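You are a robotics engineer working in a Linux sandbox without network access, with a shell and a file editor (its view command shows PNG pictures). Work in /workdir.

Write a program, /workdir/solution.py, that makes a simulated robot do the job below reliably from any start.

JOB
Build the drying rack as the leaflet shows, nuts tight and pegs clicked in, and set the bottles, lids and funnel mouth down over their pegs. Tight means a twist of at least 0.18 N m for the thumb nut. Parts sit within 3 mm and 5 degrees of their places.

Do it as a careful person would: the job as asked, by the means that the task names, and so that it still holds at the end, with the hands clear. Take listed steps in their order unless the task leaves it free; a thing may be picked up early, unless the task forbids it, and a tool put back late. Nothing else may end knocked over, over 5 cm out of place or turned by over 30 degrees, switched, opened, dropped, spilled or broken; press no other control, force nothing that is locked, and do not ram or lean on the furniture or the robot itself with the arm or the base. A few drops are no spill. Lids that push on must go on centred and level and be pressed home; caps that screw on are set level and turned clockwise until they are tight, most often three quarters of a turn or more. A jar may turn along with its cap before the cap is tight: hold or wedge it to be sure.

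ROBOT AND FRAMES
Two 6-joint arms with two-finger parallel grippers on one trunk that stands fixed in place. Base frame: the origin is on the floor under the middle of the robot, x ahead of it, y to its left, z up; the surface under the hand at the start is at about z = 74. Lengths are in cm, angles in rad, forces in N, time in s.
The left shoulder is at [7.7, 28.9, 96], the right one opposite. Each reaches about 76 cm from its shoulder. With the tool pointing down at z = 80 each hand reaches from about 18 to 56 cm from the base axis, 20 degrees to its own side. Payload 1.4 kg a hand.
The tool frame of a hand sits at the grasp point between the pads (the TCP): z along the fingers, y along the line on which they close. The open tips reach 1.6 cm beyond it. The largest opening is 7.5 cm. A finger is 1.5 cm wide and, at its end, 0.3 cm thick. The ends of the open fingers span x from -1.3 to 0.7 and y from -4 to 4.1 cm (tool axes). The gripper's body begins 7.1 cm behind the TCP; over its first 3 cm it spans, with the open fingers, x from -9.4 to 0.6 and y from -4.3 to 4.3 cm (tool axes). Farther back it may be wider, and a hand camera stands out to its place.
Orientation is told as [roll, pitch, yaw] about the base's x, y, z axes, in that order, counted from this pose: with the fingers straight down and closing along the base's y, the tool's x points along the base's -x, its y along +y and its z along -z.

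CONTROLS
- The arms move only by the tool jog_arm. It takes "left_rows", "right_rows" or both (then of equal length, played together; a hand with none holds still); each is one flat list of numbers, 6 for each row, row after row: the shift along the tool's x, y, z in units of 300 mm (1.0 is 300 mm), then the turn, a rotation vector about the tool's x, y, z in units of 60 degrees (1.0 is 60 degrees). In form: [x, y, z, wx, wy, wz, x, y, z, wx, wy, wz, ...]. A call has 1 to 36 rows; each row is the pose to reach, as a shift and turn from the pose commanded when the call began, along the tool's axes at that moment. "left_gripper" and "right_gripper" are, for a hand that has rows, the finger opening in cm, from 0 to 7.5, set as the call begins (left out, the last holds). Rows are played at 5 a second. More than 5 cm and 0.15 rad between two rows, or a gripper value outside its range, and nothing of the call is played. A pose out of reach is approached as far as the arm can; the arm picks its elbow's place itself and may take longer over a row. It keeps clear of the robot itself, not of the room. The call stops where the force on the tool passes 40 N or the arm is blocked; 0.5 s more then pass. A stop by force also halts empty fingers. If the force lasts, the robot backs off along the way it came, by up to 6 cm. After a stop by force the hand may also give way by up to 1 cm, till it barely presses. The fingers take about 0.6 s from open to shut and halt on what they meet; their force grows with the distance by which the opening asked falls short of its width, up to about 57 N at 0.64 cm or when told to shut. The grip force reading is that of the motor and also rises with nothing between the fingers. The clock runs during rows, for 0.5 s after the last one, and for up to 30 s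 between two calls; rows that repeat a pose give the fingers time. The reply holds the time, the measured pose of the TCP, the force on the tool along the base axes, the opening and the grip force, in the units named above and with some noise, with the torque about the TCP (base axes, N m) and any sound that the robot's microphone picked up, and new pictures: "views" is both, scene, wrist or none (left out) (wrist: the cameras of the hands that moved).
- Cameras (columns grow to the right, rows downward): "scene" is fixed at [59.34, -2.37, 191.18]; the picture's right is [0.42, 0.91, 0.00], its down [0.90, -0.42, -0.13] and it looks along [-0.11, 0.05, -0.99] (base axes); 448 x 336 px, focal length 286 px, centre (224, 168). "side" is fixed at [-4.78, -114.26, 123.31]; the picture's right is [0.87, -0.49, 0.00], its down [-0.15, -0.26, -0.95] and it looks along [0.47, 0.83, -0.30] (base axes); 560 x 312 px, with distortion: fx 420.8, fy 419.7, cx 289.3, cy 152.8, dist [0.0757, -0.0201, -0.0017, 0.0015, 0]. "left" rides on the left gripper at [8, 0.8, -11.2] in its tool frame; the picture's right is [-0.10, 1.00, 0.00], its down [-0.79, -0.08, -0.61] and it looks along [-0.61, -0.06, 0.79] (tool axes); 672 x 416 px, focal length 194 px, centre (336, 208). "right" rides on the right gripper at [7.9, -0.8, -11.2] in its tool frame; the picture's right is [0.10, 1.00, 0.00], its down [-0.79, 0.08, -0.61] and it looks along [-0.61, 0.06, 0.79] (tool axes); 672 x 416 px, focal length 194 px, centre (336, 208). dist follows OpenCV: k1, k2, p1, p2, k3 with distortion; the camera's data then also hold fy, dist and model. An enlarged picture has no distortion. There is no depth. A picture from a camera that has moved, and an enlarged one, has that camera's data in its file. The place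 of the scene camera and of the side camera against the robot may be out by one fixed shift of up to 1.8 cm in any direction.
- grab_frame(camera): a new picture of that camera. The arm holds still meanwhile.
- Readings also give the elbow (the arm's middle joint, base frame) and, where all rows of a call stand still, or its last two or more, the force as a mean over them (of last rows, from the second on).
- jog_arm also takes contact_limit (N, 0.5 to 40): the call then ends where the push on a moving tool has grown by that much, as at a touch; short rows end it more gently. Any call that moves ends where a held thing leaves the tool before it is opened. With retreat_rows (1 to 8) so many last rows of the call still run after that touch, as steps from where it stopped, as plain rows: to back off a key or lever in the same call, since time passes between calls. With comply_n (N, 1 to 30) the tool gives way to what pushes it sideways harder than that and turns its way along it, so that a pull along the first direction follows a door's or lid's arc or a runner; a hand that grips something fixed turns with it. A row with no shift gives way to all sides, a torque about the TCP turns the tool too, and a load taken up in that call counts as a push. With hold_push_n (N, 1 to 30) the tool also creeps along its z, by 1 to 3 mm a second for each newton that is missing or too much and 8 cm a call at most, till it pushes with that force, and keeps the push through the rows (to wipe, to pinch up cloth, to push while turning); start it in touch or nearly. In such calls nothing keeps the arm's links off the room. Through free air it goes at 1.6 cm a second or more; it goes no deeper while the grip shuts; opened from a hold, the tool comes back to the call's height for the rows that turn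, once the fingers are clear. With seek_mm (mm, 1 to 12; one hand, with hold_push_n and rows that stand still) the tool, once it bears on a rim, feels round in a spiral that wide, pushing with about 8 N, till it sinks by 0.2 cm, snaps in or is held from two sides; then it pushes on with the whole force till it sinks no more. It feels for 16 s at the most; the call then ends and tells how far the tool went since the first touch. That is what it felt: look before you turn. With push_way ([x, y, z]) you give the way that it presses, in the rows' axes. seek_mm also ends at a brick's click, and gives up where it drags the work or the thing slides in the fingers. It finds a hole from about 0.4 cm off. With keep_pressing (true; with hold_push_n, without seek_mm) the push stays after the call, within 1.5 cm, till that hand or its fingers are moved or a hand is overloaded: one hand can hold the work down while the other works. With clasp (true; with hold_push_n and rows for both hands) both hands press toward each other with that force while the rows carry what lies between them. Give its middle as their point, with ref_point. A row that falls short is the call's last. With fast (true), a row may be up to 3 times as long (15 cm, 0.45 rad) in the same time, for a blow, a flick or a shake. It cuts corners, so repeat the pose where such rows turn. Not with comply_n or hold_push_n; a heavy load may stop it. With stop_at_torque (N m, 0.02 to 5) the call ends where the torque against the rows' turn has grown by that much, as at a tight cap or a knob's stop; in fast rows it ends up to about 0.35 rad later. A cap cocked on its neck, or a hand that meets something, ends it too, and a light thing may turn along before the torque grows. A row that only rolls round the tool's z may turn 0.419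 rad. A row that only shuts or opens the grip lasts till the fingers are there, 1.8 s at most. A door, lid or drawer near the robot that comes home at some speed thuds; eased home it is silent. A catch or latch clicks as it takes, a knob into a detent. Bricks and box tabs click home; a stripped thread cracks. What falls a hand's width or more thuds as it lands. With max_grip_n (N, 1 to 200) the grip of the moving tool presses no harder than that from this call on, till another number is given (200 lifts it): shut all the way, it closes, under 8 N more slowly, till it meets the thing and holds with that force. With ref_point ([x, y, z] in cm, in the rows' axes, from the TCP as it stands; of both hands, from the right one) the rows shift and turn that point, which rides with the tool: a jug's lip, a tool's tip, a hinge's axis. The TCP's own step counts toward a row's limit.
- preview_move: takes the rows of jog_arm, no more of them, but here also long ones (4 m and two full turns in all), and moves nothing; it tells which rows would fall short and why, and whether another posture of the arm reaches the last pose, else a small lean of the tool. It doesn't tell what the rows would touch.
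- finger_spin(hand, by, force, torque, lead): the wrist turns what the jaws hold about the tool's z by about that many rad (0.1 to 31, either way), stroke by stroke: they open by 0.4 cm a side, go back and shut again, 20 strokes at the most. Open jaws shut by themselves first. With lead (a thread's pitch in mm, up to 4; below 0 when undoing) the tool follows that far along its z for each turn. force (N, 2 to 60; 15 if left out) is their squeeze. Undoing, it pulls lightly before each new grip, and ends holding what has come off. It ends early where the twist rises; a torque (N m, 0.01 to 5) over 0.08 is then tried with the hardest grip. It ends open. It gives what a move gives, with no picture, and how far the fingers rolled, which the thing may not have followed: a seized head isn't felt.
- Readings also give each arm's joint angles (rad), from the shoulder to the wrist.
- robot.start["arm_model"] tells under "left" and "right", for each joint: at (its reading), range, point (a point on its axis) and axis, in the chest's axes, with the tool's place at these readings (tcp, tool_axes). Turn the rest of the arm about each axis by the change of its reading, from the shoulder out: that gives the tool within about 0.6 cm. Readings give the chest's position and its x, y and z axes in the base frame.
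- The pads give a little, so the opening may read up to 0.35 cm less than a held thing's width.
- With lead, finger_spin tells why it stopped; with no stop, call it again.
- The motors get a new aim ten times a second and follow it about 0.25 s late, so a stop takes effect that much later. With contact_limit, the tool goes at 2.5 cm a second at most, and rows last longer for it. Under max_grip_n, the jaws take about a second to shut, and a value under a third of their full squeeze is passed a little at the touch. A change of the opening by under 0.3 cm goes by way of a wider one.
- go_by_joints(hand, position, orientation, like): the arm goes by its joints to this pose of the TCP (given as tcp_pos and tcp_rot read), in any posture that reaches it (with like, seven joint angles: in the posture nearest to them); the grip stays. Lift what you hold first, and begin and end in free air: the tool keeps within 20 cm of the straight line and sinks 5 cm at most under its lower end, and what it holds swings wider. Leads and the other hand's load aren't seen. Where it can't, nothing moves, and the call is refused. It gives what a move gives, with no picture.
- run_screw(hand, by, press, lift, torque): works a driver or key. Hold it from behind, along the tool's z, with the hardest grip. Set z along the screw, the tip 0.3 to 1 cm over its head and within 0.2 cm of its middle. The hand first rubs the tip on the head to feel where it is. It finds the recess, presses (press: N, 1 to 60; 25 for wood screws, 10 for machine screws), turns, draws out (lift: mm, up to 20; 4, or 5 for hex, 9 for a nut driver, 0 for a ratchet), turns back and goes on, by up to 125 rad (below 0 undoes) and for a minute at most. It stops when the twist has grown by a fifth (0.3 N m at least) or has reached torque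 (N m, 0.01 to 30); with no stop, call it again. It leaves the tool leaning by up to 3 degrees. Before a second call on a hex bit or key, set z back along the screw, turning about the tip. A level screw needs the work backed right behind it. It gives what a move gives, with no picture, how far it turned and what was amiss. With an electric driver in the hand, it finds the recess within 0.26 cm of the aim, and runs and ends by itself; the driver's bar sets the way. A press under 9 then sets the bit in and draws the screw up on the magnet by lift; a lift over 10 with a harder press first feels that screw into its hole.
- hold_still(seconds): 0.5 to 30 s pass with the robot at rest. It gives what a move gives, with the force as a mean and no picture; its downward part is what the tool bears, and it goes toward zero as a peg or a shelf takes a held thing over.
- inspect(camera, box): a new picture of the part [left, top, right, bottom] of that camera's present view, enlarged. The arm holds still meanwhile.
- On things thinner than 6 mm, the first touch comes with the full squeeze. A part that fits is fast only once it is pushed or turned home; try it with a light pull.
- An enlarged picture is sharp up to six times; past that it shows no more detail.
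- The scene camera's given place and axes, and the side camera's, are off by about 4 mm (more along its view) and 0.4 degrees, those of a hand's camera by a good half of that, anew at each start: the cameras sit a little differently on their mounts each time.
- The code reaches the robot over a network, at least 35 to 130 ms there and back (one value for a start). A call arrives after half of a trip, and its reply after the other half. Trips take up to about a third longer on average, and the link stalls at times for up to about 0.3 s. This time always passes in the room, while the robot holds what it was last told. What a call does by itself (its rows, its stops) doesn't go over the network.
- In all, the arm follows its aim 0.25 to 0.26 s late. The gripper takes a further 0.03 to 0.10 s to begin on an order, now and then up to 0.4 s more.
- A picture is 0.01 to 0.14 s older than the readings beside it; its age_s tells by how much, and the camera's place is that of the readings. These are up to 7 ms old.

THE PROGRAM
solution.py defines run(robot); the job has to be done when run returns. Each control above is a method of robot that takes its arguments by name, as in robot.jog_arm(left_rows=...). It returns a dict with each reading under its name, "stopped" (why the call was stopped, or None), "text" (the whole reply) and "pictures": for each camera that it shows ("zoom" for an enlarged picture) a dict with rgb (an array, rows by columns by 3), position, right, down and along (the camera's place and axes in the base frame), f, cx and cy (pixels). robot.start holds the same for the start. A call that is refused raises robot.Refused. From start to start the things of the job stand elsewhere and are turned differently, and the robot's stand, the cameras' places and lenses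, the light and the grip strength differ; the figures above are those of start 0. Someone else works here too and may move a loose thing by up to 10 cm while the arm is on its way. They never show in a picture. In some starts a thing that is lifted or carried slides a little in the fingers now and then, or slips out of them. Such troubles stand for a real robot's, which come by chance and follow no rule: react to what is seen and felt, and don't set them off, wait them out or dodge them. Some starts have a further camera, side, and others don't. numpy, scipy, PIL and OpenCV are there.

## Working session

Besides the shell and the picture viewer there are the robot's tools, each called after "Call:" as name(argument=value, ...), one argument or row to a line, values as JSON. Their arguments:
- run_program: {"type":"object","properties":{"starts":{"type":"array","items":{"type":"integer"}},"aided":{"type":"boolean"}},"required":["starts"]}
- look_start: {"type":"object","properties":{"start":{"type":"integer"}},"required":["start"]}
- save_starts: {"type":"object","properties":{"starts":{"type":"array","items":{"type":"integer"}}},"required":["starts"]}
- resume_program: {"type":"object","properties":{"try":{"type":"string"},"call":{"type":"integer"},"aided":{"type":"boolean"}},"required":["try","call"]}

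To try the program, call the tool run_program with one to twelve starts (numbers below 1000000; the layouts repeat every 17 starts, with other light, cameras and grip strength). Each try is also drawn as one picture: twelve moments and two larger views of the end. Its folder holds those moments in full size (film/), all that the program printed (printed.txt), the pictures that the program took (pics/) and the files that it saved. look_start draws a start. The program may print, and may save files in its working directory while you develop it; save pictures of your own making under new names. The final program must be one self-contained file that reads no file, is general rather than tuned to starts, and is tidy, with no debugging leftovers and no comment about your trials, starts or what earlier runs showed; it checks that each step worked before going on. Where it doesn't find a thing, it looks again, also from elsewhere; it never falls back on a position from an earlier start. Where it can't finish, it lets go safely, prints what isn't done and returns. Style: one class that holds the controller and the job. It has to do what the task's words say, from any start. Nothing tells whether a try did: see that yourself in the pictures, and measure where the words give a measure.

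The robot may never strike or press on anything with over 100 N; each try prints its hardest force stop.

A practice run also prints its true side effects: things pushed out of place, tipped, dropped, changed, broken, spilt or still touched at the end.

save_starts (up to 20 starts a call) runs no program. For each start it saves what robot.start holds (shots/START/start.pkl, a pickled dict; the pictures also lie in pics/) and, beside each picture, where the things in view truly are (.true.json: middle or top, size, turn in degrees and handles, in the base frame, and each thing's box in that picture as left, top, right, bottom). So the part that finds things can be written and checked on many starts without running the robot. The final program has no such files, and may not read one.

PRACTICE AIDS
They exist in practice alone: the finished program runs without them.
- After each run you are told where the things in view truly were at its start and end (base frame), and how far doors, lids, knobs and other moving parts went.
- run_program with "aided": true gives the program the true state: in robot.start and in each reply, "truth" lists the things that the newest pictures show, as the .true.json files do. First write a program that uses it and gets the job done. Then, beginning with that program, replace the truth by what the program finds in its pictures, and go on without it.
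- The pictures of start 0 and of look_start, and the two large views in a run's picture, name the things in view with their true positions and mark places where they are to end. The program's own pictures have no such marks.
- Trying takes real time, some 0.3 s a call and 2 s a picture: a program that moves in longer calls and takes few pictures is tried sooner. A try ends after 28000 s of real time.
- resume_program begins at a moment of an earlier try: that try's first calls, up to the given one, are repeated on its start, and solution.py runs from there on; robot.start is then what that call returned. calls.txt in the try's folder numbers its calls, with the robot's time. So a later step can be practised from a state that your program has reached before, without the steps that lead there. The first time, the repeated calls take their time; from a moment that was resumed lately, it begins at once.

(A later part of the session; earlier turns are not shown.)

Call:
run_program(
  starts=[34,35,39,40,41,42,43,44,45,47,54,55],
)

```text
start 34: the program ran to its end; ended at 1758 s after 1090 calls; force stops 0; side effects: dr base on the floor; dr deck on the floor; dr long1 on the floor; dr long2 on the floor; dr long3 on the floor; picture: runs/045_start34/film.png
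truly, at the start (base frame, cm): drip pan middle [53.6, 7.0, 76.0], turned -90.0 degrees; peg deck middle [51.1, 35.2, 76.2], turned 0.0 degrees; wide-mouth bottle middle [40.3, -18.1, 76.7], turned 90.0 degrees; deep lid middle [41.7, 45.6, 75.9], turned -12.0 degrees; wide-mouth bottle middle [40.3, -25.7, 76.7], turned 90.0 degrees; deep lid middle [47.2, 56.4, 75.3], turned 109.0 degrees; wide-mouth bottle middle [40.3, -33.3, 76.7], turned 90.0 degrees; deep lid middle [63.2, 45.0, 75.9], turned 2.0 degrees; small funnel middle [64.9, 57.2, 77.3], turned 70.0 degrees; thumb nut middle [65.9, 13.3, 74.8], turned -26.0 degrees; thumb nut middle [70.0, -29.5, 74.8], turned -70.0 degrees; long peg middle [74.1, -37.1, 77.4], turned 161.0 degrees; long peg middle [49.2, -42.4, 77.4], turned 78.0 degrees; long peg middle [35.2, -12.8, 77.4], turned 12.0 degrees; long peg middle [64.1, -41.5, 77.4], turned -141.0 degrees; short peg middle [34.5, 6.1, 75.6], turned 90.0 degrees
truly, at the end (base frame, cm): drip pan middle [28.9, -64.4, 6.0], turned 110.0 degrees; peg deck middle [28.0, -64.8, 5.3], turned 110.0 degrees; wide-mouth bottle middle [40.3, -18.0, 76.7], turned 91.0 degrees; deep lid middle [41.7, 45.6, 75.9], turned -12.0 degrees; wide-mouth bottle middle [40.3, -25.7, 76.7], turned 90.0 degrees; deep lid middle [47.2, 56.4, 75.3], turned 109.0 degrees; wide-mouth bottle middle [40.3, -33.3, 76.7], turned 90.0 degrees; deep lid middle [63.2, 45.0, 75.9], turned 2.0 degrees; small funnel middle [64.9, 57.2, 77.3], turned 70.0 degrees; thumb nut middle [22.8, -51.5, 5.0], turned 117.0 degrees; thumb nut middle [32.6, -78.1, 5.0], turned 122.0 degrees; long peg middle [56.2, -2.2, 77.4], turned -157.0 degrees; long peg middle [29.0, -67.5, 1.9], turned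 -97.0 degrees; long peg middle [31.2, -73.4, 1.9], turned -49.0 degrees; long peg middle [26.9, -61.8, 1.9], turned 113.0 degrees; short peg middle [34.5, 6.1, 75.6], turned 90.0 degrees
Stopped: the deck was not found. Not done: long peg, short peg, short peg, short peg, funnel, bottle, bottle, bottle, lid, lid, lid

start 35: the program ran to its end; ended at 1781 s after 1115 calls; force stops 0; side effects: none; picture: runs/045_start35/film.png
truly, at the start (base frame, cm): drip pan middle [48.6, -3.0, 76.0], turned -90.0 degrees; peg deck middle [46.4, 23.6, 76.2], turned 0.0 degrees; wide-mouth bottle middle [35.3, -28.1, 76.7], turned 90.0 degrees; deep lid middle [26.0, 40.3, 75.3], turned 65.0 degrees; wide-mouth bottle middle [35.3, -35.7, 76.7], turned 90.0 degrees; deep lid middle [52.8, 47.3, 75.3], turned 161.0 degrees; wide-mouth bottle middle [35.3, -43.3, 76.7], turned 90.0 degrees; deep lid middle [33.3, 46.3, 75.3], turned -154.0 degrees; small funnel middle [60.2, 46.5, 77.3], turned 169.0 degrees; thumb nut middle [27.6, -39.8, 75.0], turned -176.0 degrees; thumb nut middle [73.8, -45.6, 74.8], turned 146.0 degrees; long peg middle [59.5, -53.0, 77.4], turned -17.0 degrees; long peg middle [48.1, -50.3, 74.9], turned -10.0 degrees; long peg middle [64.8, -34.3, 77.4], turned -117.0 degrees; long peg middle [52.8, -52.8, 77.4], turned 126.0 degrees; short peg middle [71.8, -37.8, 75.6], turned 32.0 degrees
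truly, at the end (base frame, cm): drip pan middle [41.9, -8.1, 77.5], turned -112.0 degrees; peg deck middle [41.9, -7.9, 78.7], turned -112.0 degrees; wide-mouth bottle middle [35.3, -28.1, 76.7], turned 90.0 degrees; deep lid middle [26.0, 40.3, 75.3], turned 65.0 degrees; wide-mouth bottle middle [35.3, -35.7, 76.7], turned 90.0 degrees; deep lid middle [52.8, 47.3, 75.3], turned 161.0 degrees; wide-mouth bottle middle [35.3, -43.3, 76.7], turned 90.0 degrees; deep lid middle [33.3, 46.3, 75.3], turned -154.0 degrees; small funnel middle [60.2, 46.5, 77.3], turned 169.0 degrees; thumb nut middle [47.2, 5.2, 77.7], turned -95.0 degrees; thumb nut middle [36.7, -21.0, 80.4], turned 132.0 degrees; long peg middle [43.6, -11.7, 81.0], turned 12.0 degrees; long peg middle [50.4, -12.7, 77.4], turned 119.0 degrees; long peg middle [46.0, -6.0, 80.3], turned -100.0 degrees; long peg middle [48.2, -0.2, 79.7], turned 168.0 degrees; short peg middle [71.8, -37.8, 75.6], turned 32.0 degrees
Stopped: the rack is not where it was. Not done: long peg, short peg, short peg, short peg, funnel, bottle, bottle, bottle, lid, lid, lid

start 39: the program ran to its end; ended at 1861 s after 1215 calls; force stops 0; side effects: none; picture: runs/045_start39/film.png
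truly, at the start (base frame, cm): drip pan middle [38.6, 2.0, 76.0], turned -90.0 degrees; peg deck middle [36.1, 30.2, 76.2], turned 0.0 degrees; wide-mouth bottle middle [25.3, -23.1, 76.7], turned 90.0 degrees; deep lid middle [20.9, 43.0, 75.9], turned 48.0 degrees; wide-mouth bottle middle [25.3, -30.7, 76.7], turned 90.0 degrees; deep lid middle [57.3, 28.6, 75.3], turned 11.0 degrees; wide-mouth bottle middle [25.3, -38.3, 76.7], turned 90.0 degrees; deep lid middle [40.0, 41.1, 75.9], turned -54.0 degrees; small funnel middle [52.8, 51.5, 77.3], turned -166.0 degrees; thumb nut middle [34.2, -47.1, 74.8], turned -4.0 degrees; thumb nut middle [51.7, -21.4, 75.4], turned -140.0 degrees; long peg middle [41.7, -48.2, 77.4], turned 9.0 degrees; long peg middle [46.5, -33.4, 78.0], turned -41.0 degrees; long peg middle [19.7, -47.5, 77.4], turned -19.0 degrees; long peg middle [48.6, -26.0, 78.0], turned 133.0 degrees; short peg middle [33.2, -36.7, 76.2], turned 76.0 degrees
truly, at the end (base frame, cm): drip pan middle [38.4, 2.0, 76.0], turned -91.0 degrees; peg deck middle [38.3, 2.1, 77.2], turned -90.0 degrees; wide-mouth bottle middle [25.3, -23.1, 76.7], turned 90.0 degrees; deep lid middle [20.9, 43.0, 75.9], turned 48.0 degrees; wide-mouth bottle middle [25.3, -30.7, 76.7], turned 90.0 degrees; deep lid middle [57.3, 28.6, 75.3], turned 11.0 degrees; wide-mouth bottle middle [25.3, -38.3, 76.7], turned 90.0 degrees; deep lid middle [40.0, 41.1, 75.9], turned -54.0 degrees; small funnel middle [52.8, 51.5, 77.3], turned -166.0 degrees; thumb nut middle [38.2, -12.2, 77.6], turned 7.0 degrees; thumb nut middle [38.5, 16.2, 77.6], turned -160.0 degrees; long peg middle [41.4, 5.2, 79.1], turned 82.0 degrees; long peg middle [41.4, -1.0, 79.1], turned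 20.0 degrees; long peg middle [41.2, -7.4, 79.3], turned 105.0 degrees; long peg middle [41.5, 11.4, 79.1], turned 178.0 degrees; short peg middle [34.3, 1.9, 77.8], turned 155.0 degrees
Stopped: no short peg is within reach. Not done: short peg, short peg, funnel, bottle, bottle, bottle, lid, lid, lid

start 40: the program ran to its end; ended at 2196 s after 1365 calls; force stops 0; side effects: none; picture: runs/045_start40/film.png
truly, at the start (base frame, cm): drip pan middle [53.6, 7.0, 76.0], turned -90.0 degrees; peg deck middle [51.1, 35.2, 76.2], turned 0.0 degrees; wide-mouth bottle middle [40.3, -18.1, 76.7], turned 90.0 degrees; deep lid middle [30.5, 42.4, 75.3], turned -171.0 degrees; wide-mouth bottle middle [40.3, -25.7, 76.7], turned 90.0 degrees; deep lid middle [50.3, 48.0, 75.9], turned 124.0 degrees; wide-mouth bottle middle [40.3, -33.3, 76.7], turned 90.0 degrees; deep lid middle [40.0, 16.6, 75.3], turned -110.0 degrees; small funnel middle [75.5, 36.3, 77.3], turned -9.0 degrees; thumb nut middle [69.5, -20.1, 75.0], turned -156.0 degrees; thumb nut middle [74.2, -36.9, 74.8], turned -92.0 degrees; long peg middle [37.3, 3.2, 77.4], turned -12.0 degrees; long peg middle [49.1, -40.8, 77.4], turned -72.0 degrees; long peg middle [62.7, -34.8, 78.0], turned 121.0 degrees; long peg middle [32.5, -36.4, 77.4], turned 83.0 degrees; short peg middle [35.2, 22.1, 75.6], turned 42.0 degrees
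truly, at the end (base frame, cm): drip pan middle [53.2, 6.9, 76.0], turned -93.0 degrees; peg deck middle [53.1, 7.0, 77.2], turned -93.0 degrees; wide-mouth bottle middle [56.6, 16.1, 81.2], turned 172.0 degrees; deep lid middle [49.0, 0.2, 78.1], turned -175.0 degrees; wide-mouth bottle middle [56.2, 9.9, 81.2], turned -102.0 degrees; deep lid middle [49.3, 7.1, 78.1], turned 89.0 degrees; wide-mouth bottle middle [55.9, 3.7, 81.2], turned 1.0 degrees; deep lid middle [49.6, 14.2, 78.1], turned -94.0 degrees; small funnel middle [55.7, -2.5, 80.1], turned -55.0 degrees; thumb nut middle [52.5, -7.3, 77.6], turned 171.0 degrees; thumb nut middle [54.0, 21.1, 77.6], turned -92.0 degrees; long peg middle [56.7, 16.1, 79.1], turned 15.0 degrees; long peg middle [56.0, 3.6, 79.2], turned -40.0 degrees; long peg middle [56.4, 9.9, 79.2], turned 164.0 degrees; long peg middle [55.7, -2.5, 79.2], turned 137.0 degrees; short peg middle [49.7, 14.2, 77.3], turned 55.0 degrees

start 41: the program ran to its end; ended at 1921 s after 1141 calls; force stops 0; side effects: none; picture: runs/045_start41/film.png
truly, at the start (base frame, cm): drip pan middle [43.6, 2.0, 76.0], turned -90.0 degrees; peg deck middle [38.4, 29.0, 76.2], turned 0.0 degrees; wide-mouth bottle middle [30.3, -23.1, 76.7], turned 90.0 degrees; deep lid middle [48.6, 40.0, 75.9], turned -97.0 degrees; wide-mouth bottle middle [30.3, -30.7, 76.7], turned 90.0 degrees; deep lid middle [32.9, 50.5, 75.3], turned -177.0 degrees; wide-mouth bottle middle [30.3, -38.3, 76.7], turned 90.0 degrees; deep lid middle [36.1, 44.2, 75.9], turned -179.0 degrees; small funnel middle [42.2, 52.3, 77.3], turned 98.0 degrees; thumb nut middle [52.2, -31.3, 75.4], turned 92.0 degrees; thumb nut middle [36.3,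 -47.9, 74.8], turned -149.0 degrees; long peg middle [37.7, -25.9, 78.0], turned 22.0 degrees; long peg middle [28.2, -48.4, 77.4], turned 13.0 degrees; long peg middle [45.3, -47.0, 77.4], turned 127.0 degrees; long peg middle [43.3, -41.5, 78.0], turned 38.0 degrees; short peg middle [59.5, -42.3, 75.6], turned -124.0 degrees
truly, at the end (base frame, cm): drip pan middle [43.4, 2.0, 76.0], turned -89.0 degrees; peg deck middle [43.3, 2.1, 77.2], turned -89.0 degrees; wide-mouth bottle middle [46.1, 11.5, 81.2], turned -115.0 degrees; deep lid middle [39.4, 2.0, 78.1], turned -104.0 degrees; wide-mouth bottle middle [46.0, 5.2, 81.2], turned -105.0 degrees; deep lid middle [39.4, 9.1, 78.1], turned 144.0 degrees; wide-mouth bottle middle [46.3, -0.9, 81.2], turned 4.0 degrees; deep lid middle [39.6, -5.0, 78.1], turned 95.0 degrees; small funnel middle [46.5, -7.1, 80.1], turned 24.0 degrees; thumb nut middle [43.2, 16.2, 77.6], turned 136.0 degrees; thumb nut middle [43.6, -12.2, 77.6], turned -116.0 degrees; long peg middle [46.4, -0.9, 79.1], turned 50.0 degrees; long peg middle [46.4, -7.2, 79.3], turned 79.0 degrees; long peg middle [46.3, 5.3, 79.2], turned -172.0 degrees; long peg middle [46.2, 11.5, 79.2], turned 101.0 degrees; short peg middle [39.5, 2.0, 77.4], turned -67.0 degrees

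start 42: the program ran to its end; ended at 2224 s after 1265 calls; force stops 0; side effects: none; picture: runs/045_start42/film.png
truly, at the start (base frame, cm): drip pan middle [53.6, 2.0, 76.0], turned -90.0 degrees; peg deck middle [51.1, 30.2, 76.2], turned 0.0 degrees; wide-mouth bottle middle [40.3, -23.1, 76.7], turned 90.0 degrees; deep lid middle [32.3, 18.4, 75.3], turned 129.0 degrees; wide-mouth bottle middle [40.3, -30.7, 76.7], turned 90.0 degrees; deep lid middle [30.9, 34.2, 75.3], turned 110.0 degrees; wide-mouth bottle middle [40.3, -38.3, 76.7], turned 90.0 degrees; deep lid middle [45.3, 53.2, 75.3], turned -26.0 degrees; small funnel middle [62.1, 42.0, 77.9], turned -90.0 degrees; thumb nut middle [56.6, -46.9, 74.8], turned -60.0 degrees; thumb nut middle [67.3, -11.8, 74.8], turned -14.0 degrees; long peg middle [35.2, -6.3, 77.4], turned 82.0 degrees; long peg middle [67.5, -35.8, 78.0], turned -153.0 degrees; long peg middle [31.3, -27.5, 77.4], turned 82.0 degrees; long peg middle [40.2, -44.7, 77.4], turned -90.0 degrees; short peg middle [29.5, -31.6, 74.9], turned -88.0 degrees
truly, at the end (base frame, cm): drip pan middle [42.1, 3.2, 76.0], turned 168.0 degrees; peg deck middle [42.0, 3.1, 77.2], turned 168.0 degrees; wide-mouth bottle middle [40.3, -23.1, 76.7], turned 90.0 degrees; deep lid middle [32.3, 18.4, 75.3], turned 129.0 degrees; wide-mouth bottle middle [40.3, -30.7, 76.7], turned 90.0 degrees; deep lid middle [30.9, 34.2, 75.3], turned 110.0 degrees; wide-mouth bottle middle [40.3, -38.3, 76.7], turned 90.0 degrees; deep lid middle [45.3, 53.2, 75.3], turned -26.0 degrees; small funnel middle [62.1, 42.0, 77.9], turned -90.0 degrees; thumb nut middle [28.2, 6.3, 77.6], turned -86.0 degrees; thumb nut middle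 [56.0, 0.2, 77.6], turned -132.0 degrees; long peg middle [50.4, -1.9, 79.2], turned 11.0 degrees; long peg middle [44.2, -0.8, 79.2], turned 144.0 degrees; long peg middle [32.4, 2.1, 79.3], turned -38.0 degrees; long peg middle [38.3, 0.8, 79.2], turned -145.0 degrees; short peg middle [52.0, -10.9, 74.9], turned -62.0 degrees
Stopped: the rack is not where it was. Not done: short peg, funnel, bottle, bottle, bottle, lid, lid, lid

start 43: the program ran to its end; ended at 1712 s after 983 calls; force stops 0; side effects: none; picture: runs/045_start43/film.png
truly, at the start (base frame, cm): drip pan middle [53.6, 7.0, 76.0], turned -90.0 degrees; peg deck middle [51.1, 35.2, 76.2], turned 0.0 degrees; wide-mouth bottle middle [40.3, -18.1, 76.7], turned 90.0 degrees; deep lid middle [30.8, 38.0, 75.3], turned -175.0 degrees; wide-mouth bottle middle [40.3, -25.7, 76.7], turned 90.0 degrees; deep lid middle [35.8, 45.8, 75.9], turned 53.0 degrees; wide-mouth bottle middle [40.3, -33.3, 76.7], turned 90.0 degrees; deep lid middle [52.7, 50.0, 75.9], turned 40.0 degrees; small funnel middle [65.3, 47.8, 77.9], turned -105.0 degrees; thumb nut middle [33.2, -6.5, 74.8], turned 116.0 degrees; thumb nut middle [41.0, -41.8, 74.8], turned -74.0 degrees; long peg middle [66.1, 5.6, 77.4], turned -29.0 degrees; long peg middle [30.4, -25.9, 77.4], turned -131.0 degrees; long peg middle [64.9, -19.5, 78.0], turned 107.0 degrees; long peg middle [30.2, -33.1, 77.4], turned -120.0 degrees; short peg middle [49.2, -42.9, 75.6], turned 33.0 degrees
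truly, at the end (base frame, cm): drip pan middle [53.0, 6.9, 76.0], turned -90.0 degrees; peg deck middle [52.9, 7.0, 77.2], turned -90.0 degrees; wide-mouth bottle middle [55.9, 16.2, 81.2], turned 174.0 degrees; deep lid middle [49.1, -0.2, 78.1], turned 117.0 degrees; wide-mouth bottle middle [55.9, 10.1, 81.2], turned -117.0 degrees; deep lid middle [49.1, 14.0, 78.1], turned 4.0 degrees; wide-mouth bottle middle [55.9, 3.9, 81.2], turned 1.0 degrees; deep lid middle [49.1, 7.0, 78.1], turned -11.0 degrees; small funnel middle [56.1, -2.4, 80.1], turned -155.0 degrees; thumb nut middle [53.0, -7.3, 77.6], turned 103.0 degrees; thumb nut middle [53.0, 21.1, 77.6], turned -56.0 degrees; long peg middle [56.0, 10.1, 79.1], turned -28.0 degrees; long peg middle [56.0, 16.3, 79.1], turned -81.0 degrees; long peg middle [56.0, 3.9, 79.1], turned 135.0 degrees; long peg middle [56.0, -2.3, 79.1], turned -40.0 degrees; short peg middle [49.1, 0.0, 77.3], turned 84.0 degrees

start 44: the program ran to its end; ended at 1686 s after 1039 calls; force stops 0; side effects: none; picture: runs/045_start44/film.png
truly, at the start (base frame, cm): drip pan middle [53.6, 7.0, 76.0], turned -90.0 degrees; peg deck middle [50.3, 34.3, 76.2], turned 0.0 degrees; wide-mouth bottle middle [40.3, -18.1, 76.7], turned 90.0 degrees; deep lid middle [63.0, 48.0, 75.9], turned -141.0 degrees; wide-mouth bottle middle [40.3, -25.7, 76.7], turned 90.0 degrees; deep lid middle [34.8, 16.3, 75.3], turned 155.0 degrees; wide-mouth bottle middle [40.3, -33.3, 76.7], turned 90.0 degrees; deep lid middle [74.4, 30.0, 75.3], turned 119.0 degrees; small funnel middle [44.3, 55.3, 77.3], turned -136.0 degrees; thumb nut middle [66.6, -22.0, 75.4], turned -90.0 degrees; thumb nut middle [34.3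, -42.7, 74.8], turned -104.0 degrees; long peg middle [62.7, -26.0, 75.4], turned 81.0 degrees; long peg middle [38.4, 3.9, 77.4], turned -149.0 degrees; long peg middle [30.3, -33.5, 77.4], turned 123.0 degrees; long peg middle [70.3, -16.4, 77.4], turned -178.0 degrees; short peg middle [60.2, -41.3, 75.6], turned 57.0 degrees
truly, at the end (base frame, cm): drip pan middle [52.7, 6.7, 76.0], turned -90.0 degrees; peg deck middle [52.6, 6.8, 77.2], turned -90.0 degrees; wide-mouth bottle middle [40.3, -18.1, 76.7], turned 90.0 degrees; deep lid middle [63.0, 48.0, 75.9], turned -141.0 degrees; wide-mouth bottle middle [40.3, -25.7, 76.7], turned 90.0 degrees; deep lid middle [34.8, 16.3, 75.3], turned 155.0 degrees; wide-mouth bottle middle [40.3, -33.3, 76.7], turned 90.0 degrees; deep lid middle [74.4, 30.0, 75.3], turned 119.0 degrees; small funnel middle [44.3, 55.3, 77.3], turned -136.0 degrees; thumb nut middle [52.7, 20.9, 77.6], turned -61.0 degrees; thumb nut middle [52.6, -7.5, 77.6], turned -63.0 degrees; long peg middle [62.7, -26.0, 75.4], turned 81.0 degrees; long peg middle [55.7, 16.1, 79.1], turned -126.0 degrees; long peg middle [55.7, 3.7, 79.1], turned 162.0 degrees; long peg middle [55.7, 9.9, 79.1], turned -150.0 degrees; short peg middle [60.2, -41.3, 75.6], turned 57.0 degrees
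Stopped: no long peg is within reach. Not done: long peg, short peg, short peg, short peg, funnel, bottle, bottle, bottle, lid, lid, lid

start 45: the program ran to its end; ended at 2331 s after 1343 calls; force stops 0; side effects: none; picture: runs/045_start45/film.png
truly, at the start (base frame, cm): drip pan middle [38.6, -8.0, 76.0], turned -90.0 degrees; peg deck middle [36.1, 20.2, 76.2], turned 0.0 degrees; wide-mouth bottle middle [25.3, -33.1, 76.7], turned 90.0 degrees; deep lid middle [29.3, 42.3, 75.3], turned 164.0 degrees; wide-mouth bottle middle [25.3, -40.7, 76.7], turned 90.0 degrees; deep lid middle [37.5, 41.2, 75.3], turned -169.0 degrees; wide-mouth bottle middle [25.3, -48.3, 76.7], turned 90.0 degrees; deep lid middle [21.2, 30.2, 75.9], turned 74.0 degrees; small funnel middle [62.5, 22.1, 77.3], turned 129.0 degrees; thumb nut middle [52.3, -33.0, 75.4], turned 162.0 degrees; thumb nut middle [51.0, -43.0, 75.4], turned -63.0 degrees; long peg middle [22.0, -55.9, 77.4], turned 21.0 degrees; long peg middle [18.2, -16.3, 77.4], turned 6.0 degrees; long peg middle [27.1, -53.8, 77.4], turned 132.0 degrees; long peg middle [40.4, -56.6, 77.4], turned -141.0 degrees; short peg middle [26.1, -17.5, 75.6], turned -100.0 degrees
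truly, at the end (base frame, cm): drip pan middle [38.3, -8.1, 76.0], turned -89.0 degrees; peg deck middle [38.2, -8.1, 77.2], turned -89.0 degrees; wide-mouth bottle middle [41.2, -4.9, 81.2], turned -170.0 degrees; deep lid middle [34.4, -8.1, 78.1], turned 98.0 degrees; wide-mouth bottle middle [41.3, -10.9, 81.2], turned 24.0 degrees; deep lid middle [34.3, -1.1, 78.1], turned 109.0 degrees; wide-mouth bottle middle [41.1, 1.2, 81.2], turned -131.0 degrees; deep lid middle [34.4, -15.2, 78.1], turned -74.0 degrees; small funnel middle [41.6, -17.4, 80.1], turned 85.0 degrees; thumb nut middle [38.1, 6.1, 77.6], turned 174.0 degrees; thumb nut middle [38.5, -22.3, 77.6], turned -15.0 degrees; long peg middle [41.2, -4.9, 79.2], turned 112.0 degrees; long peg middle [41.4, -17.3, 79.1], turned -82.0 degrees; long peg middle [41.3, -11.1, 79.2], turned -151.0 degrees; long peg middle [41.1, 1.3, 79.2], turned -63.0 degrees; short peg middle [34.4, -8.1, 77.3], turned -139.0 degrees

start 47: the program ran to its end; ended at 2269 s after 1336 calls; force stops 0; side effects: none; picture: runs/045_start47/film.png
truly, at the start (base frame, cm): drip pan middle [43.6, -3.0, 76.0], turned -90.0 degrees; peg deck middle [41.2, 24.7, 76.2], turned -2.0 degrees; wide-mouth bottle middle [30.3, -28.1, 76.7], turned 90.0 degrees; deep lid middle [43.0, 35.7, 75.9], turned -16.0 degrees; wide-mouth bottle middle [30.3, -35.7, 76.7], turned 90.0 degrees; deep lid middle [61.4, 49.0, 75.3], turned -71.0 degrees; wide-mouth bottle middle [30.3, -43.3, 76.7], turned 90.0 degrees; deep lid middle [29.5, 6.0, 75.3], turned 129.0 degrees; small funnel middle [55.1, 36.2, 77.9], turned -95.0 degrees; thumb nut middle [51.6, -45.8, 75.4], turned 138.0 degrees; thumb nut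 middle [56.6, -17.0, 74.8], turned -91.0 degrees; long peg middle [57.6, -33.4, 78.0], turned 42.0 degrees; long peg middle [22.1, -12.4, 77.4], turned -97.0 degrees; long peg middle [20.3, -38.3, 77.4], turned 174.0 degrees; long peg middle [40.2, -52.8, 77.4], turned -103.0 degrees; short peg middle [51.0, -35.0, 76.2], turned -97.0 degrees
truly, at the end (base frame, cm): drip pan middle [43.5, -3.0, 76.0], turned -90.0 degrees; peg deck middle [43.4, -2.9, 77.2], turned -90.0 degrees; wide-mouth bottle middle [46.4, 6.2, 81.2], turned -59.0 degrees; deep lid middle [39.6, -10.1, 78.1], turned -59.0 degrees; wide-mouth bottle middle [46.5, -6.1, 81.2], turned -63.0 degrees; deep lid middle [39.7, -2.9, 78.1], turned -89.0 degrees; wide-mouth bottle middle [46.5, 0.1, 81.2], turned 20.0 degrees; deep lid middle [39.6, 4.1, 78.1], turned 102.0 degrees; small funnel middle [46.5, -12.3, 80.1], turned -150.0 degrees; thumb nut middle [43.6, -17.2, 77.6], turned -101.0 degrees; thumb nut middle [43.4, 11.2, 77.6], turned -82.0 degrees; long peg middle [46.5, 6.3, 79.2], turned 79.0 degrees; long peg middle [46.6, -6.0, 79.2], turned -9.0 degrees; long peg middle [46.5, -12.2, 79.2], turned -42.0 degrees; long peg middle [46.6, 0.2, 79.2], turned -34.0 degrees; short peg middle [39.6, 4.0, 77.3], turned -46.0 degrees

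start 54: the program ran to its end; ended at 2370 s after 1474 calls; force stops 0; side effects: none; picture: runs/045_start54/film.png
truly, at the start (base frame, cm): drip pan middle [53.6, 12.0, 76.0], turned -90.0 degrees; peg deck middle [51.1, 40.2, 76.2], turned 0.0 degrees; wide-mouth bottle middle [38.9, -11.7, 76.7], turned 90.0 degrees; deep lid middle [44.4, 51.1, 75.9], turned 93.0 degrees; wide-mouth bottle middle [38.9, -19.3, 76.7], turned 90.0 degrees; deep lid middle [63.7, 61.3, 75.3], turned 82.0 degrees; wide-mouth bottle middle [38.9, -26.9, 76.7], turned 90.0 degrees; deep lid middle [31.0, 36.6, 75.3], turned -42.0 degrees; small funnel middle [65.0, 51.6, 77.9], turned -84.0 degrees; thumb nut middle [60.0, -18.6, 75.4], turned 95.0 degrees; thumb nut middle [69.5, -21.1, 74.8], turned 138.0 degrees; long peg middle [33.7, 5.1, 77.4], turned 41.0 degrees; long peg middle [56.4, -35.2, 77.4], turned -80.0 degrees; long peg middle [68.2, -2.4, 77.4], turned 91.0 degrees; long peg middle [39.7, -1.4, 77.4], turned 177.0 degrees; short peg middle [38.0, 3.7, 75.6], turned -7.0 degrees
truly, at the end (base frame, cm): drip pan middle [41.3, 2.6, 78.4], turned -100.0 degrees; peg deck middle [41.3, 2.9, 79.5], turned -100.0 degrees; wide-mouth bottle middle [39.0, -11.7, 76.7], turned 88.0 degrees; deep lid middle [44.4, 51.1, 75.9], turned 93.0 degrees; wide-mouth bottle middle [38.9, -19.4, 76.7], turned 90.0 degrees; deep lid middle [63.7, 61.3, 75.3], turned 82.0 degrees; wide-mouth bottle middle [38.9, -27.0, 76.7], turned 90.0 degrees; deep lid middle [31.0, 36.6, 75.3], turned -42.0 degrees; small funnel middle [65.0, 51.6, 77.9], turned -84.0 degrees; thumb nut middle [39.0, -11.0, 82.2], turned 80.0 degrees; thumb nut middle [43.7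, 16.6, 77.7], turned 133.0 degrees; long peg middle [44.9, 5.7, 81.0], turned 58.0 degrees; long peg middle [43.9, -0.4, 81.9], turned -39.0 degrees; long peg middle [42.9, -6.4, 82.9], turned 99.0 degrees; long peg middle [45.9, 11.7, 80.0], turned -159.0 degrees; short peg middle [38.7, 10.3, 78.6], turned 13.0 degrees
Stopped: the deck was not found. Not done: short peg, funnel, bottle, bottle, bottle, lid, lid, lid

start 55: the program ran to its end; ended at 2354 s after 1385 calls; force stops 0; side effects: none; picture: runs/045_start55/film.png
truly, at the start (base frame, cm): drip pan middle [38.6, -3.0, 76.0], turned -90.0 degrees; peg deck middle [35.7, 24.9, 76.2], turned 0.0 degrees; wide-mouth bottle middle [25.3, -28.1, 76.7], turned 90.0 degrees; deep lid middle [34.3, 47.6, 75.3], turned 104.0 degrees; wide-mouth bottle middle [25.3, -35.7, 76.7], turned 90.0 degrees; deep lid middle [26.1, 46.9, 75.3], turned -113.0 degrees; wide-mouth bottle middle [25.3, -43.3, 76.7], turned 90.0 degrees; deep lid middle [44.8, 47.4, 75.3], turned 45.0 degrees; small funnel middle [23.2, 36.9, 77.9], turned 151.0 degrees; thumb nut middle [27.3, -19.7, 74.8], turned 1.0 degrees; thumb nut middle [54.6, -46.3, 75.0], turned 88.0 degrees; long peg middle [48.0, -32.6, 78.0], turned 106.0 degrees; long peg middle [52.1, -9.3, 77.4], turned 109.0 degrees; long peg middle [18.5, -19.0, 77.4], turned 137.0 degrees; long peg middle [48.8, -26.0, 75.4], turned -84.0 degrees; short peg middle [28.1, -1.2, 75.6], turned 103.0 degrees
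truly, at the end (base frame, cm): drip pan middle [26.5, -6.1, 76.0], turned -94.0 degrees; peg deck middle [26.5, -6.0, 77.2], turned -94.0 degrees; wide-mouth bottle middle [25.3, -28.1, 76.7], turned 90.0 degrees; deep lid middle [34.3, 47.6, 75.3], turned 104.0 degrees; wide-mouth bottle middle [25.3, -35.7, 76.7], turned 90.0 degrees; deep lid middle [26.1, 46.9, 75.3], turned -113.0 degrees; wide-mouth bottle middle [25.3, -43.3, 76.7], turned 90.0 degrees; deep lid middle [44.8, 47.4, 75.3], turned 45.0 degrees; small funnel middle [23.2, 36.9, 77.9], turned 151.0 degrees; thumb nut middle [25.6, -20.3, 77.6], turned -118.0 degrees; thumb nut middle [27.5, 8.1, 77.6], turned 115.0 degrees; long peg middle [30.2, 3.1, 79.1], turned 151.0 degrees; long peg middle [29.8, -3.1, 79.1], turned 121.0 degrees; long peg middle [29.4, -9.3, 79.2], turned 80.0 degrees; long peg middle [29.0, -15.5, 79.2], turned 146.0 degrees; short peg middle [26.0, -2.6, 78.4], turned 88.0 degrees
Stopped: the rack is not where it was. Not done: short peg, funnel, bottle, bottle, bottle, lid, lid, lid
```

```bash
cd /workdir; F='True \[\| False \[\|still there\|~\|travel\|trim\|again\|SAVED'; for s in 34 35 39 40 41 42 43 44 45 47 54 55; do echo "== $s: $(grep 'STEP\|MISHAP' runs/045_start$s/out.txt | sed 's/^\[[0-9]*s #[0-9]*\] //; s/STEP \([0-9]*\).*/\1/; s/MISHAP the //; s/MISHAP //' | tr '\n' ';' | cut -c1-420)"; done;  grep -v "$F" runs/045_start34/out.txt | grep -B26 -m1 MISHAP | cut -c1-140
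```

```text
== 34: 0;1;2;3;4;5;6;stopped in row 6 (right hand): the arm was blocked; the commanded pose is now the measured one;6;rack is not where it was;deck was not found;deck was not found;deck was not found;deck was not found;deck was not found;deck was not found;
== 35: 0;1;2;3;4;5;6;no long peg is within reach;6;no long peg is within reach;6;no long peg is within reach;6;no long peg is within reach;6;stopped in row 7 (right hand): the arm was blocked (hand on something outside); the commanded pose is now the measured one;6;rack is not where it was;6;rack is not where it was;6;rack is not where it was;
== 39: 0;1;2;3;4;5;peg did not click;5;6;7;8;hand is kept off the short peg;8;peg did not click;8;no short peg is within reach;8;no short peg is within reach;8;no short peg is within reach;8;no short peg is within reach;8;no short peg is within reach;8;no short peg is within reach;
== 40: 0;1;rack is not where it was;1;2;no nut is within reach;2;3;4;5;6;7;peg did not click;7;8;9;10;11;12;13;14;15;16;rack is not where it was;16;
== 41: 0;1;2;3;4;5;6;7;8;9;10;11;12;13;rack is not where it was;13;14;15;16;
== 42: 0;1;2;3;4;5;6;7;8;9;fingers missed the short peg;9;stopped in row 4 (left hand): the arm was blocked; the commanded pose is now the measured one;stopped in row 25 (left hand): the held thing left the tool; the commanded pose is now the measured one;9;rack is not where it was;9;peg did not find its hole;9;rack is not where it was;9;short peg is not where it was;9;rack is not where it was;
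== 43: 0;1;2;3;4;5;6;7;8;9;10;11;12;13;14;15;16;
== 44: 0;1;2;3;4;5;6;no long peg is within reach;6;no long peg is within reach;6;no long peg is within reach;6;no long peg is within reach;6;no long peg is within reach;6;no long peg is within reach;6;no long peg is within reach;6;no long peg is within reach;
== 45: 0;1;2;3;4;5;fingers missed the long peg;5;6;7;short peg is not where it was;7;8;9;short peg is not where it was;9;short peg is not where it was;9;10;11;12;13;14;15;16;
== 47: 0;stopped in row 9 (left hand): the held thing left the tool; the commanded pose is now the measured one;0;1;2;3;4;5;6;7;8;9;10;11;rack is not where it was;11;rack is not where it was;11;12;13;14;15;16;lid is not where it was;16;
== 54: 0;1;2;nut is not where it was;2;3;4;5;stopped in row 3 (right hand): the arm was blocked; the commanded pose is now the measured one;5;stopped in row 3 (right hand): the arm was blocked; the commanded pose is now the measured one;5;6;7;8;9;peg did not click;9;short peg is not where it was;9;stopped in row 7 (left hand): the held thing left the tool; the commanded pose is now the measured one;9;rack is not where it wa
== 55: 0;1;2;3;4;5;6;7;8;9;stopped in row 4 (right hand): the arm was blocked; the commanded pose is now the measured one;9;stopped in row 10 (left hand): the held thing left the tool; the commanded pose is now the measured one;9;peg did not find its hole;9;peg did not find its hole;9;peg did not find its hole;9;peg did not find its hole;9;stopped in row 20 (left hand): the held thing left the tool; the commanded pose is no
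[1049s #558] (60) gauge long peg score 0.6 70 moved [-0. -0.01 0.02 0.27 -0.56 -0.09]
[1049s #558] (61) rack deck score 0.66 611 moved [-0.05 -0.06 0.01 -0.08 -0.24 -0.19]
[1049s #558] miss 3.0 [-0.1 -0.06 -0.11 -0.27 0.33 -0.22]
[1051s #561] (62) gauge long peg score 0.55 71 moved [-0.04 -0.04 0.02 -0.15 0.07 0.03]
[1051s #561] (63) rack deck score 0.63 569 moved [ 0.04 -0. 0.02 0.08 0.01 -0.01]
[1051s #561] miss 1.5 [ 0.23 0.12 0.37 0.27 -0.31 -0.01]
[1061s #563] tapped 0.08 [-0.2 -0.13 0.05 -0.43 0.53 -0.12]
[1062s #564] pressed 13 [-0.11 -0.02 -0.38 -0.15 0.13 0.25] heard: snap
[1068s #568] STEP 6 long peg
[1068s #568] move long peg right 0.7 final [ 73.53 -37.21 74.59] [[ 0.82 0. -0.57] [-0.31 0. 4.31]]
[1074s #570] (64) examine long peg score 0.54 100 moved [ 0.54 -0.18 -0.55 -0.03 -0.24 6.06]
[1077s #573] (65) examine long peg score 0.43 100 moved [ 0.09 -0.03 0.03 -0.08 0.02 6.06]
[1080s #575] at grasp [-0.01 -0.04 0.03]
[1082s #576] shut 0.79 0.86
[1083s #577] shut 0.79 0.86
[1085s #579] (66) gauge long peg score 0.5 74 moved [-0.25 0.03 -0.06 -0.07 0.84 0.08]
[1085s #579] move long peg right 0.2 final [ 73.99 -37.29 77.54] [[ 0.83 0.01 -0.56] [-0.11 0.03 4.33]]
[1094s #583] (67) gauge long peg score 0.56 74 moved [ 0.01 0.01 0.01 0.32 -0.55 -0.01]
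[1094s #583] (68) rack deck score 0.63 626 moved [-0.07 0.02 -0. -0.03 0.17 0.03]
[1094s #583] miss 3.0 [ 0.17 0.03 0.16 -0.33 0.06 0.02]
[1097s #586] (69) gauge long peg score 0.52 75 moved [-0.04 -0.02 0.01 0.27 -0.41 -0.16]
[1097s #586] (70) rack deck score 0.58 557 moved [ 0.15 0.08 -0.03 0.18 -0.18 0.04]
[1097s #586] miss 1.5 [ 0.17 0.06 -0.09 0.02 0.34 -0.06]
[1107s #588] tapped 0.08 [-0.25 -0.08 0.03 -0.2 0.27 0.02]
[1108s #589] pressed 13 [ 0.39 0.23 -0.51 0.69 -1.31 0.08] 
[1110s #590] STOP stopped in row 6 (right hand): the arm was blocked; the commanded pose is now the measured one | ['stops so far: 1', 'stop
[1110s #590] MISHAP stopped in row 6 (right hand): the arm was blocked; the commanded pose is now the measured one
```

```bash
cd /workdir; ls; wc -l src/*
```

```text
dev
pics
runs
shots
solution.py
src
start0
    46 src/10_head.py
    79 src/15_helpers.py
   142 src/17_shapes.py
    30 src/20_init.py
   211 src/30_arm.py
   216 src/40_vision.py
    89 src/45_calib.py
   140 src/50_find.py
   159 src/55_survey.py
   185 src/60_plan.py
   277 src/70_hand.py
   251 src/80_job.py
     3 src/99_run.py
  1828 total
ctx 8: invert=np.linalg.inv fixed rack drift; fit_closely
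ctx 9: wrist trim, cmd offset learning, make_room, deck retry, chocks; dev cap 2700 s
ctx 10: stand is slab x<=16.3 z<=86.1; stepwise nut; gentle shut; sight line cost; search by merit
```

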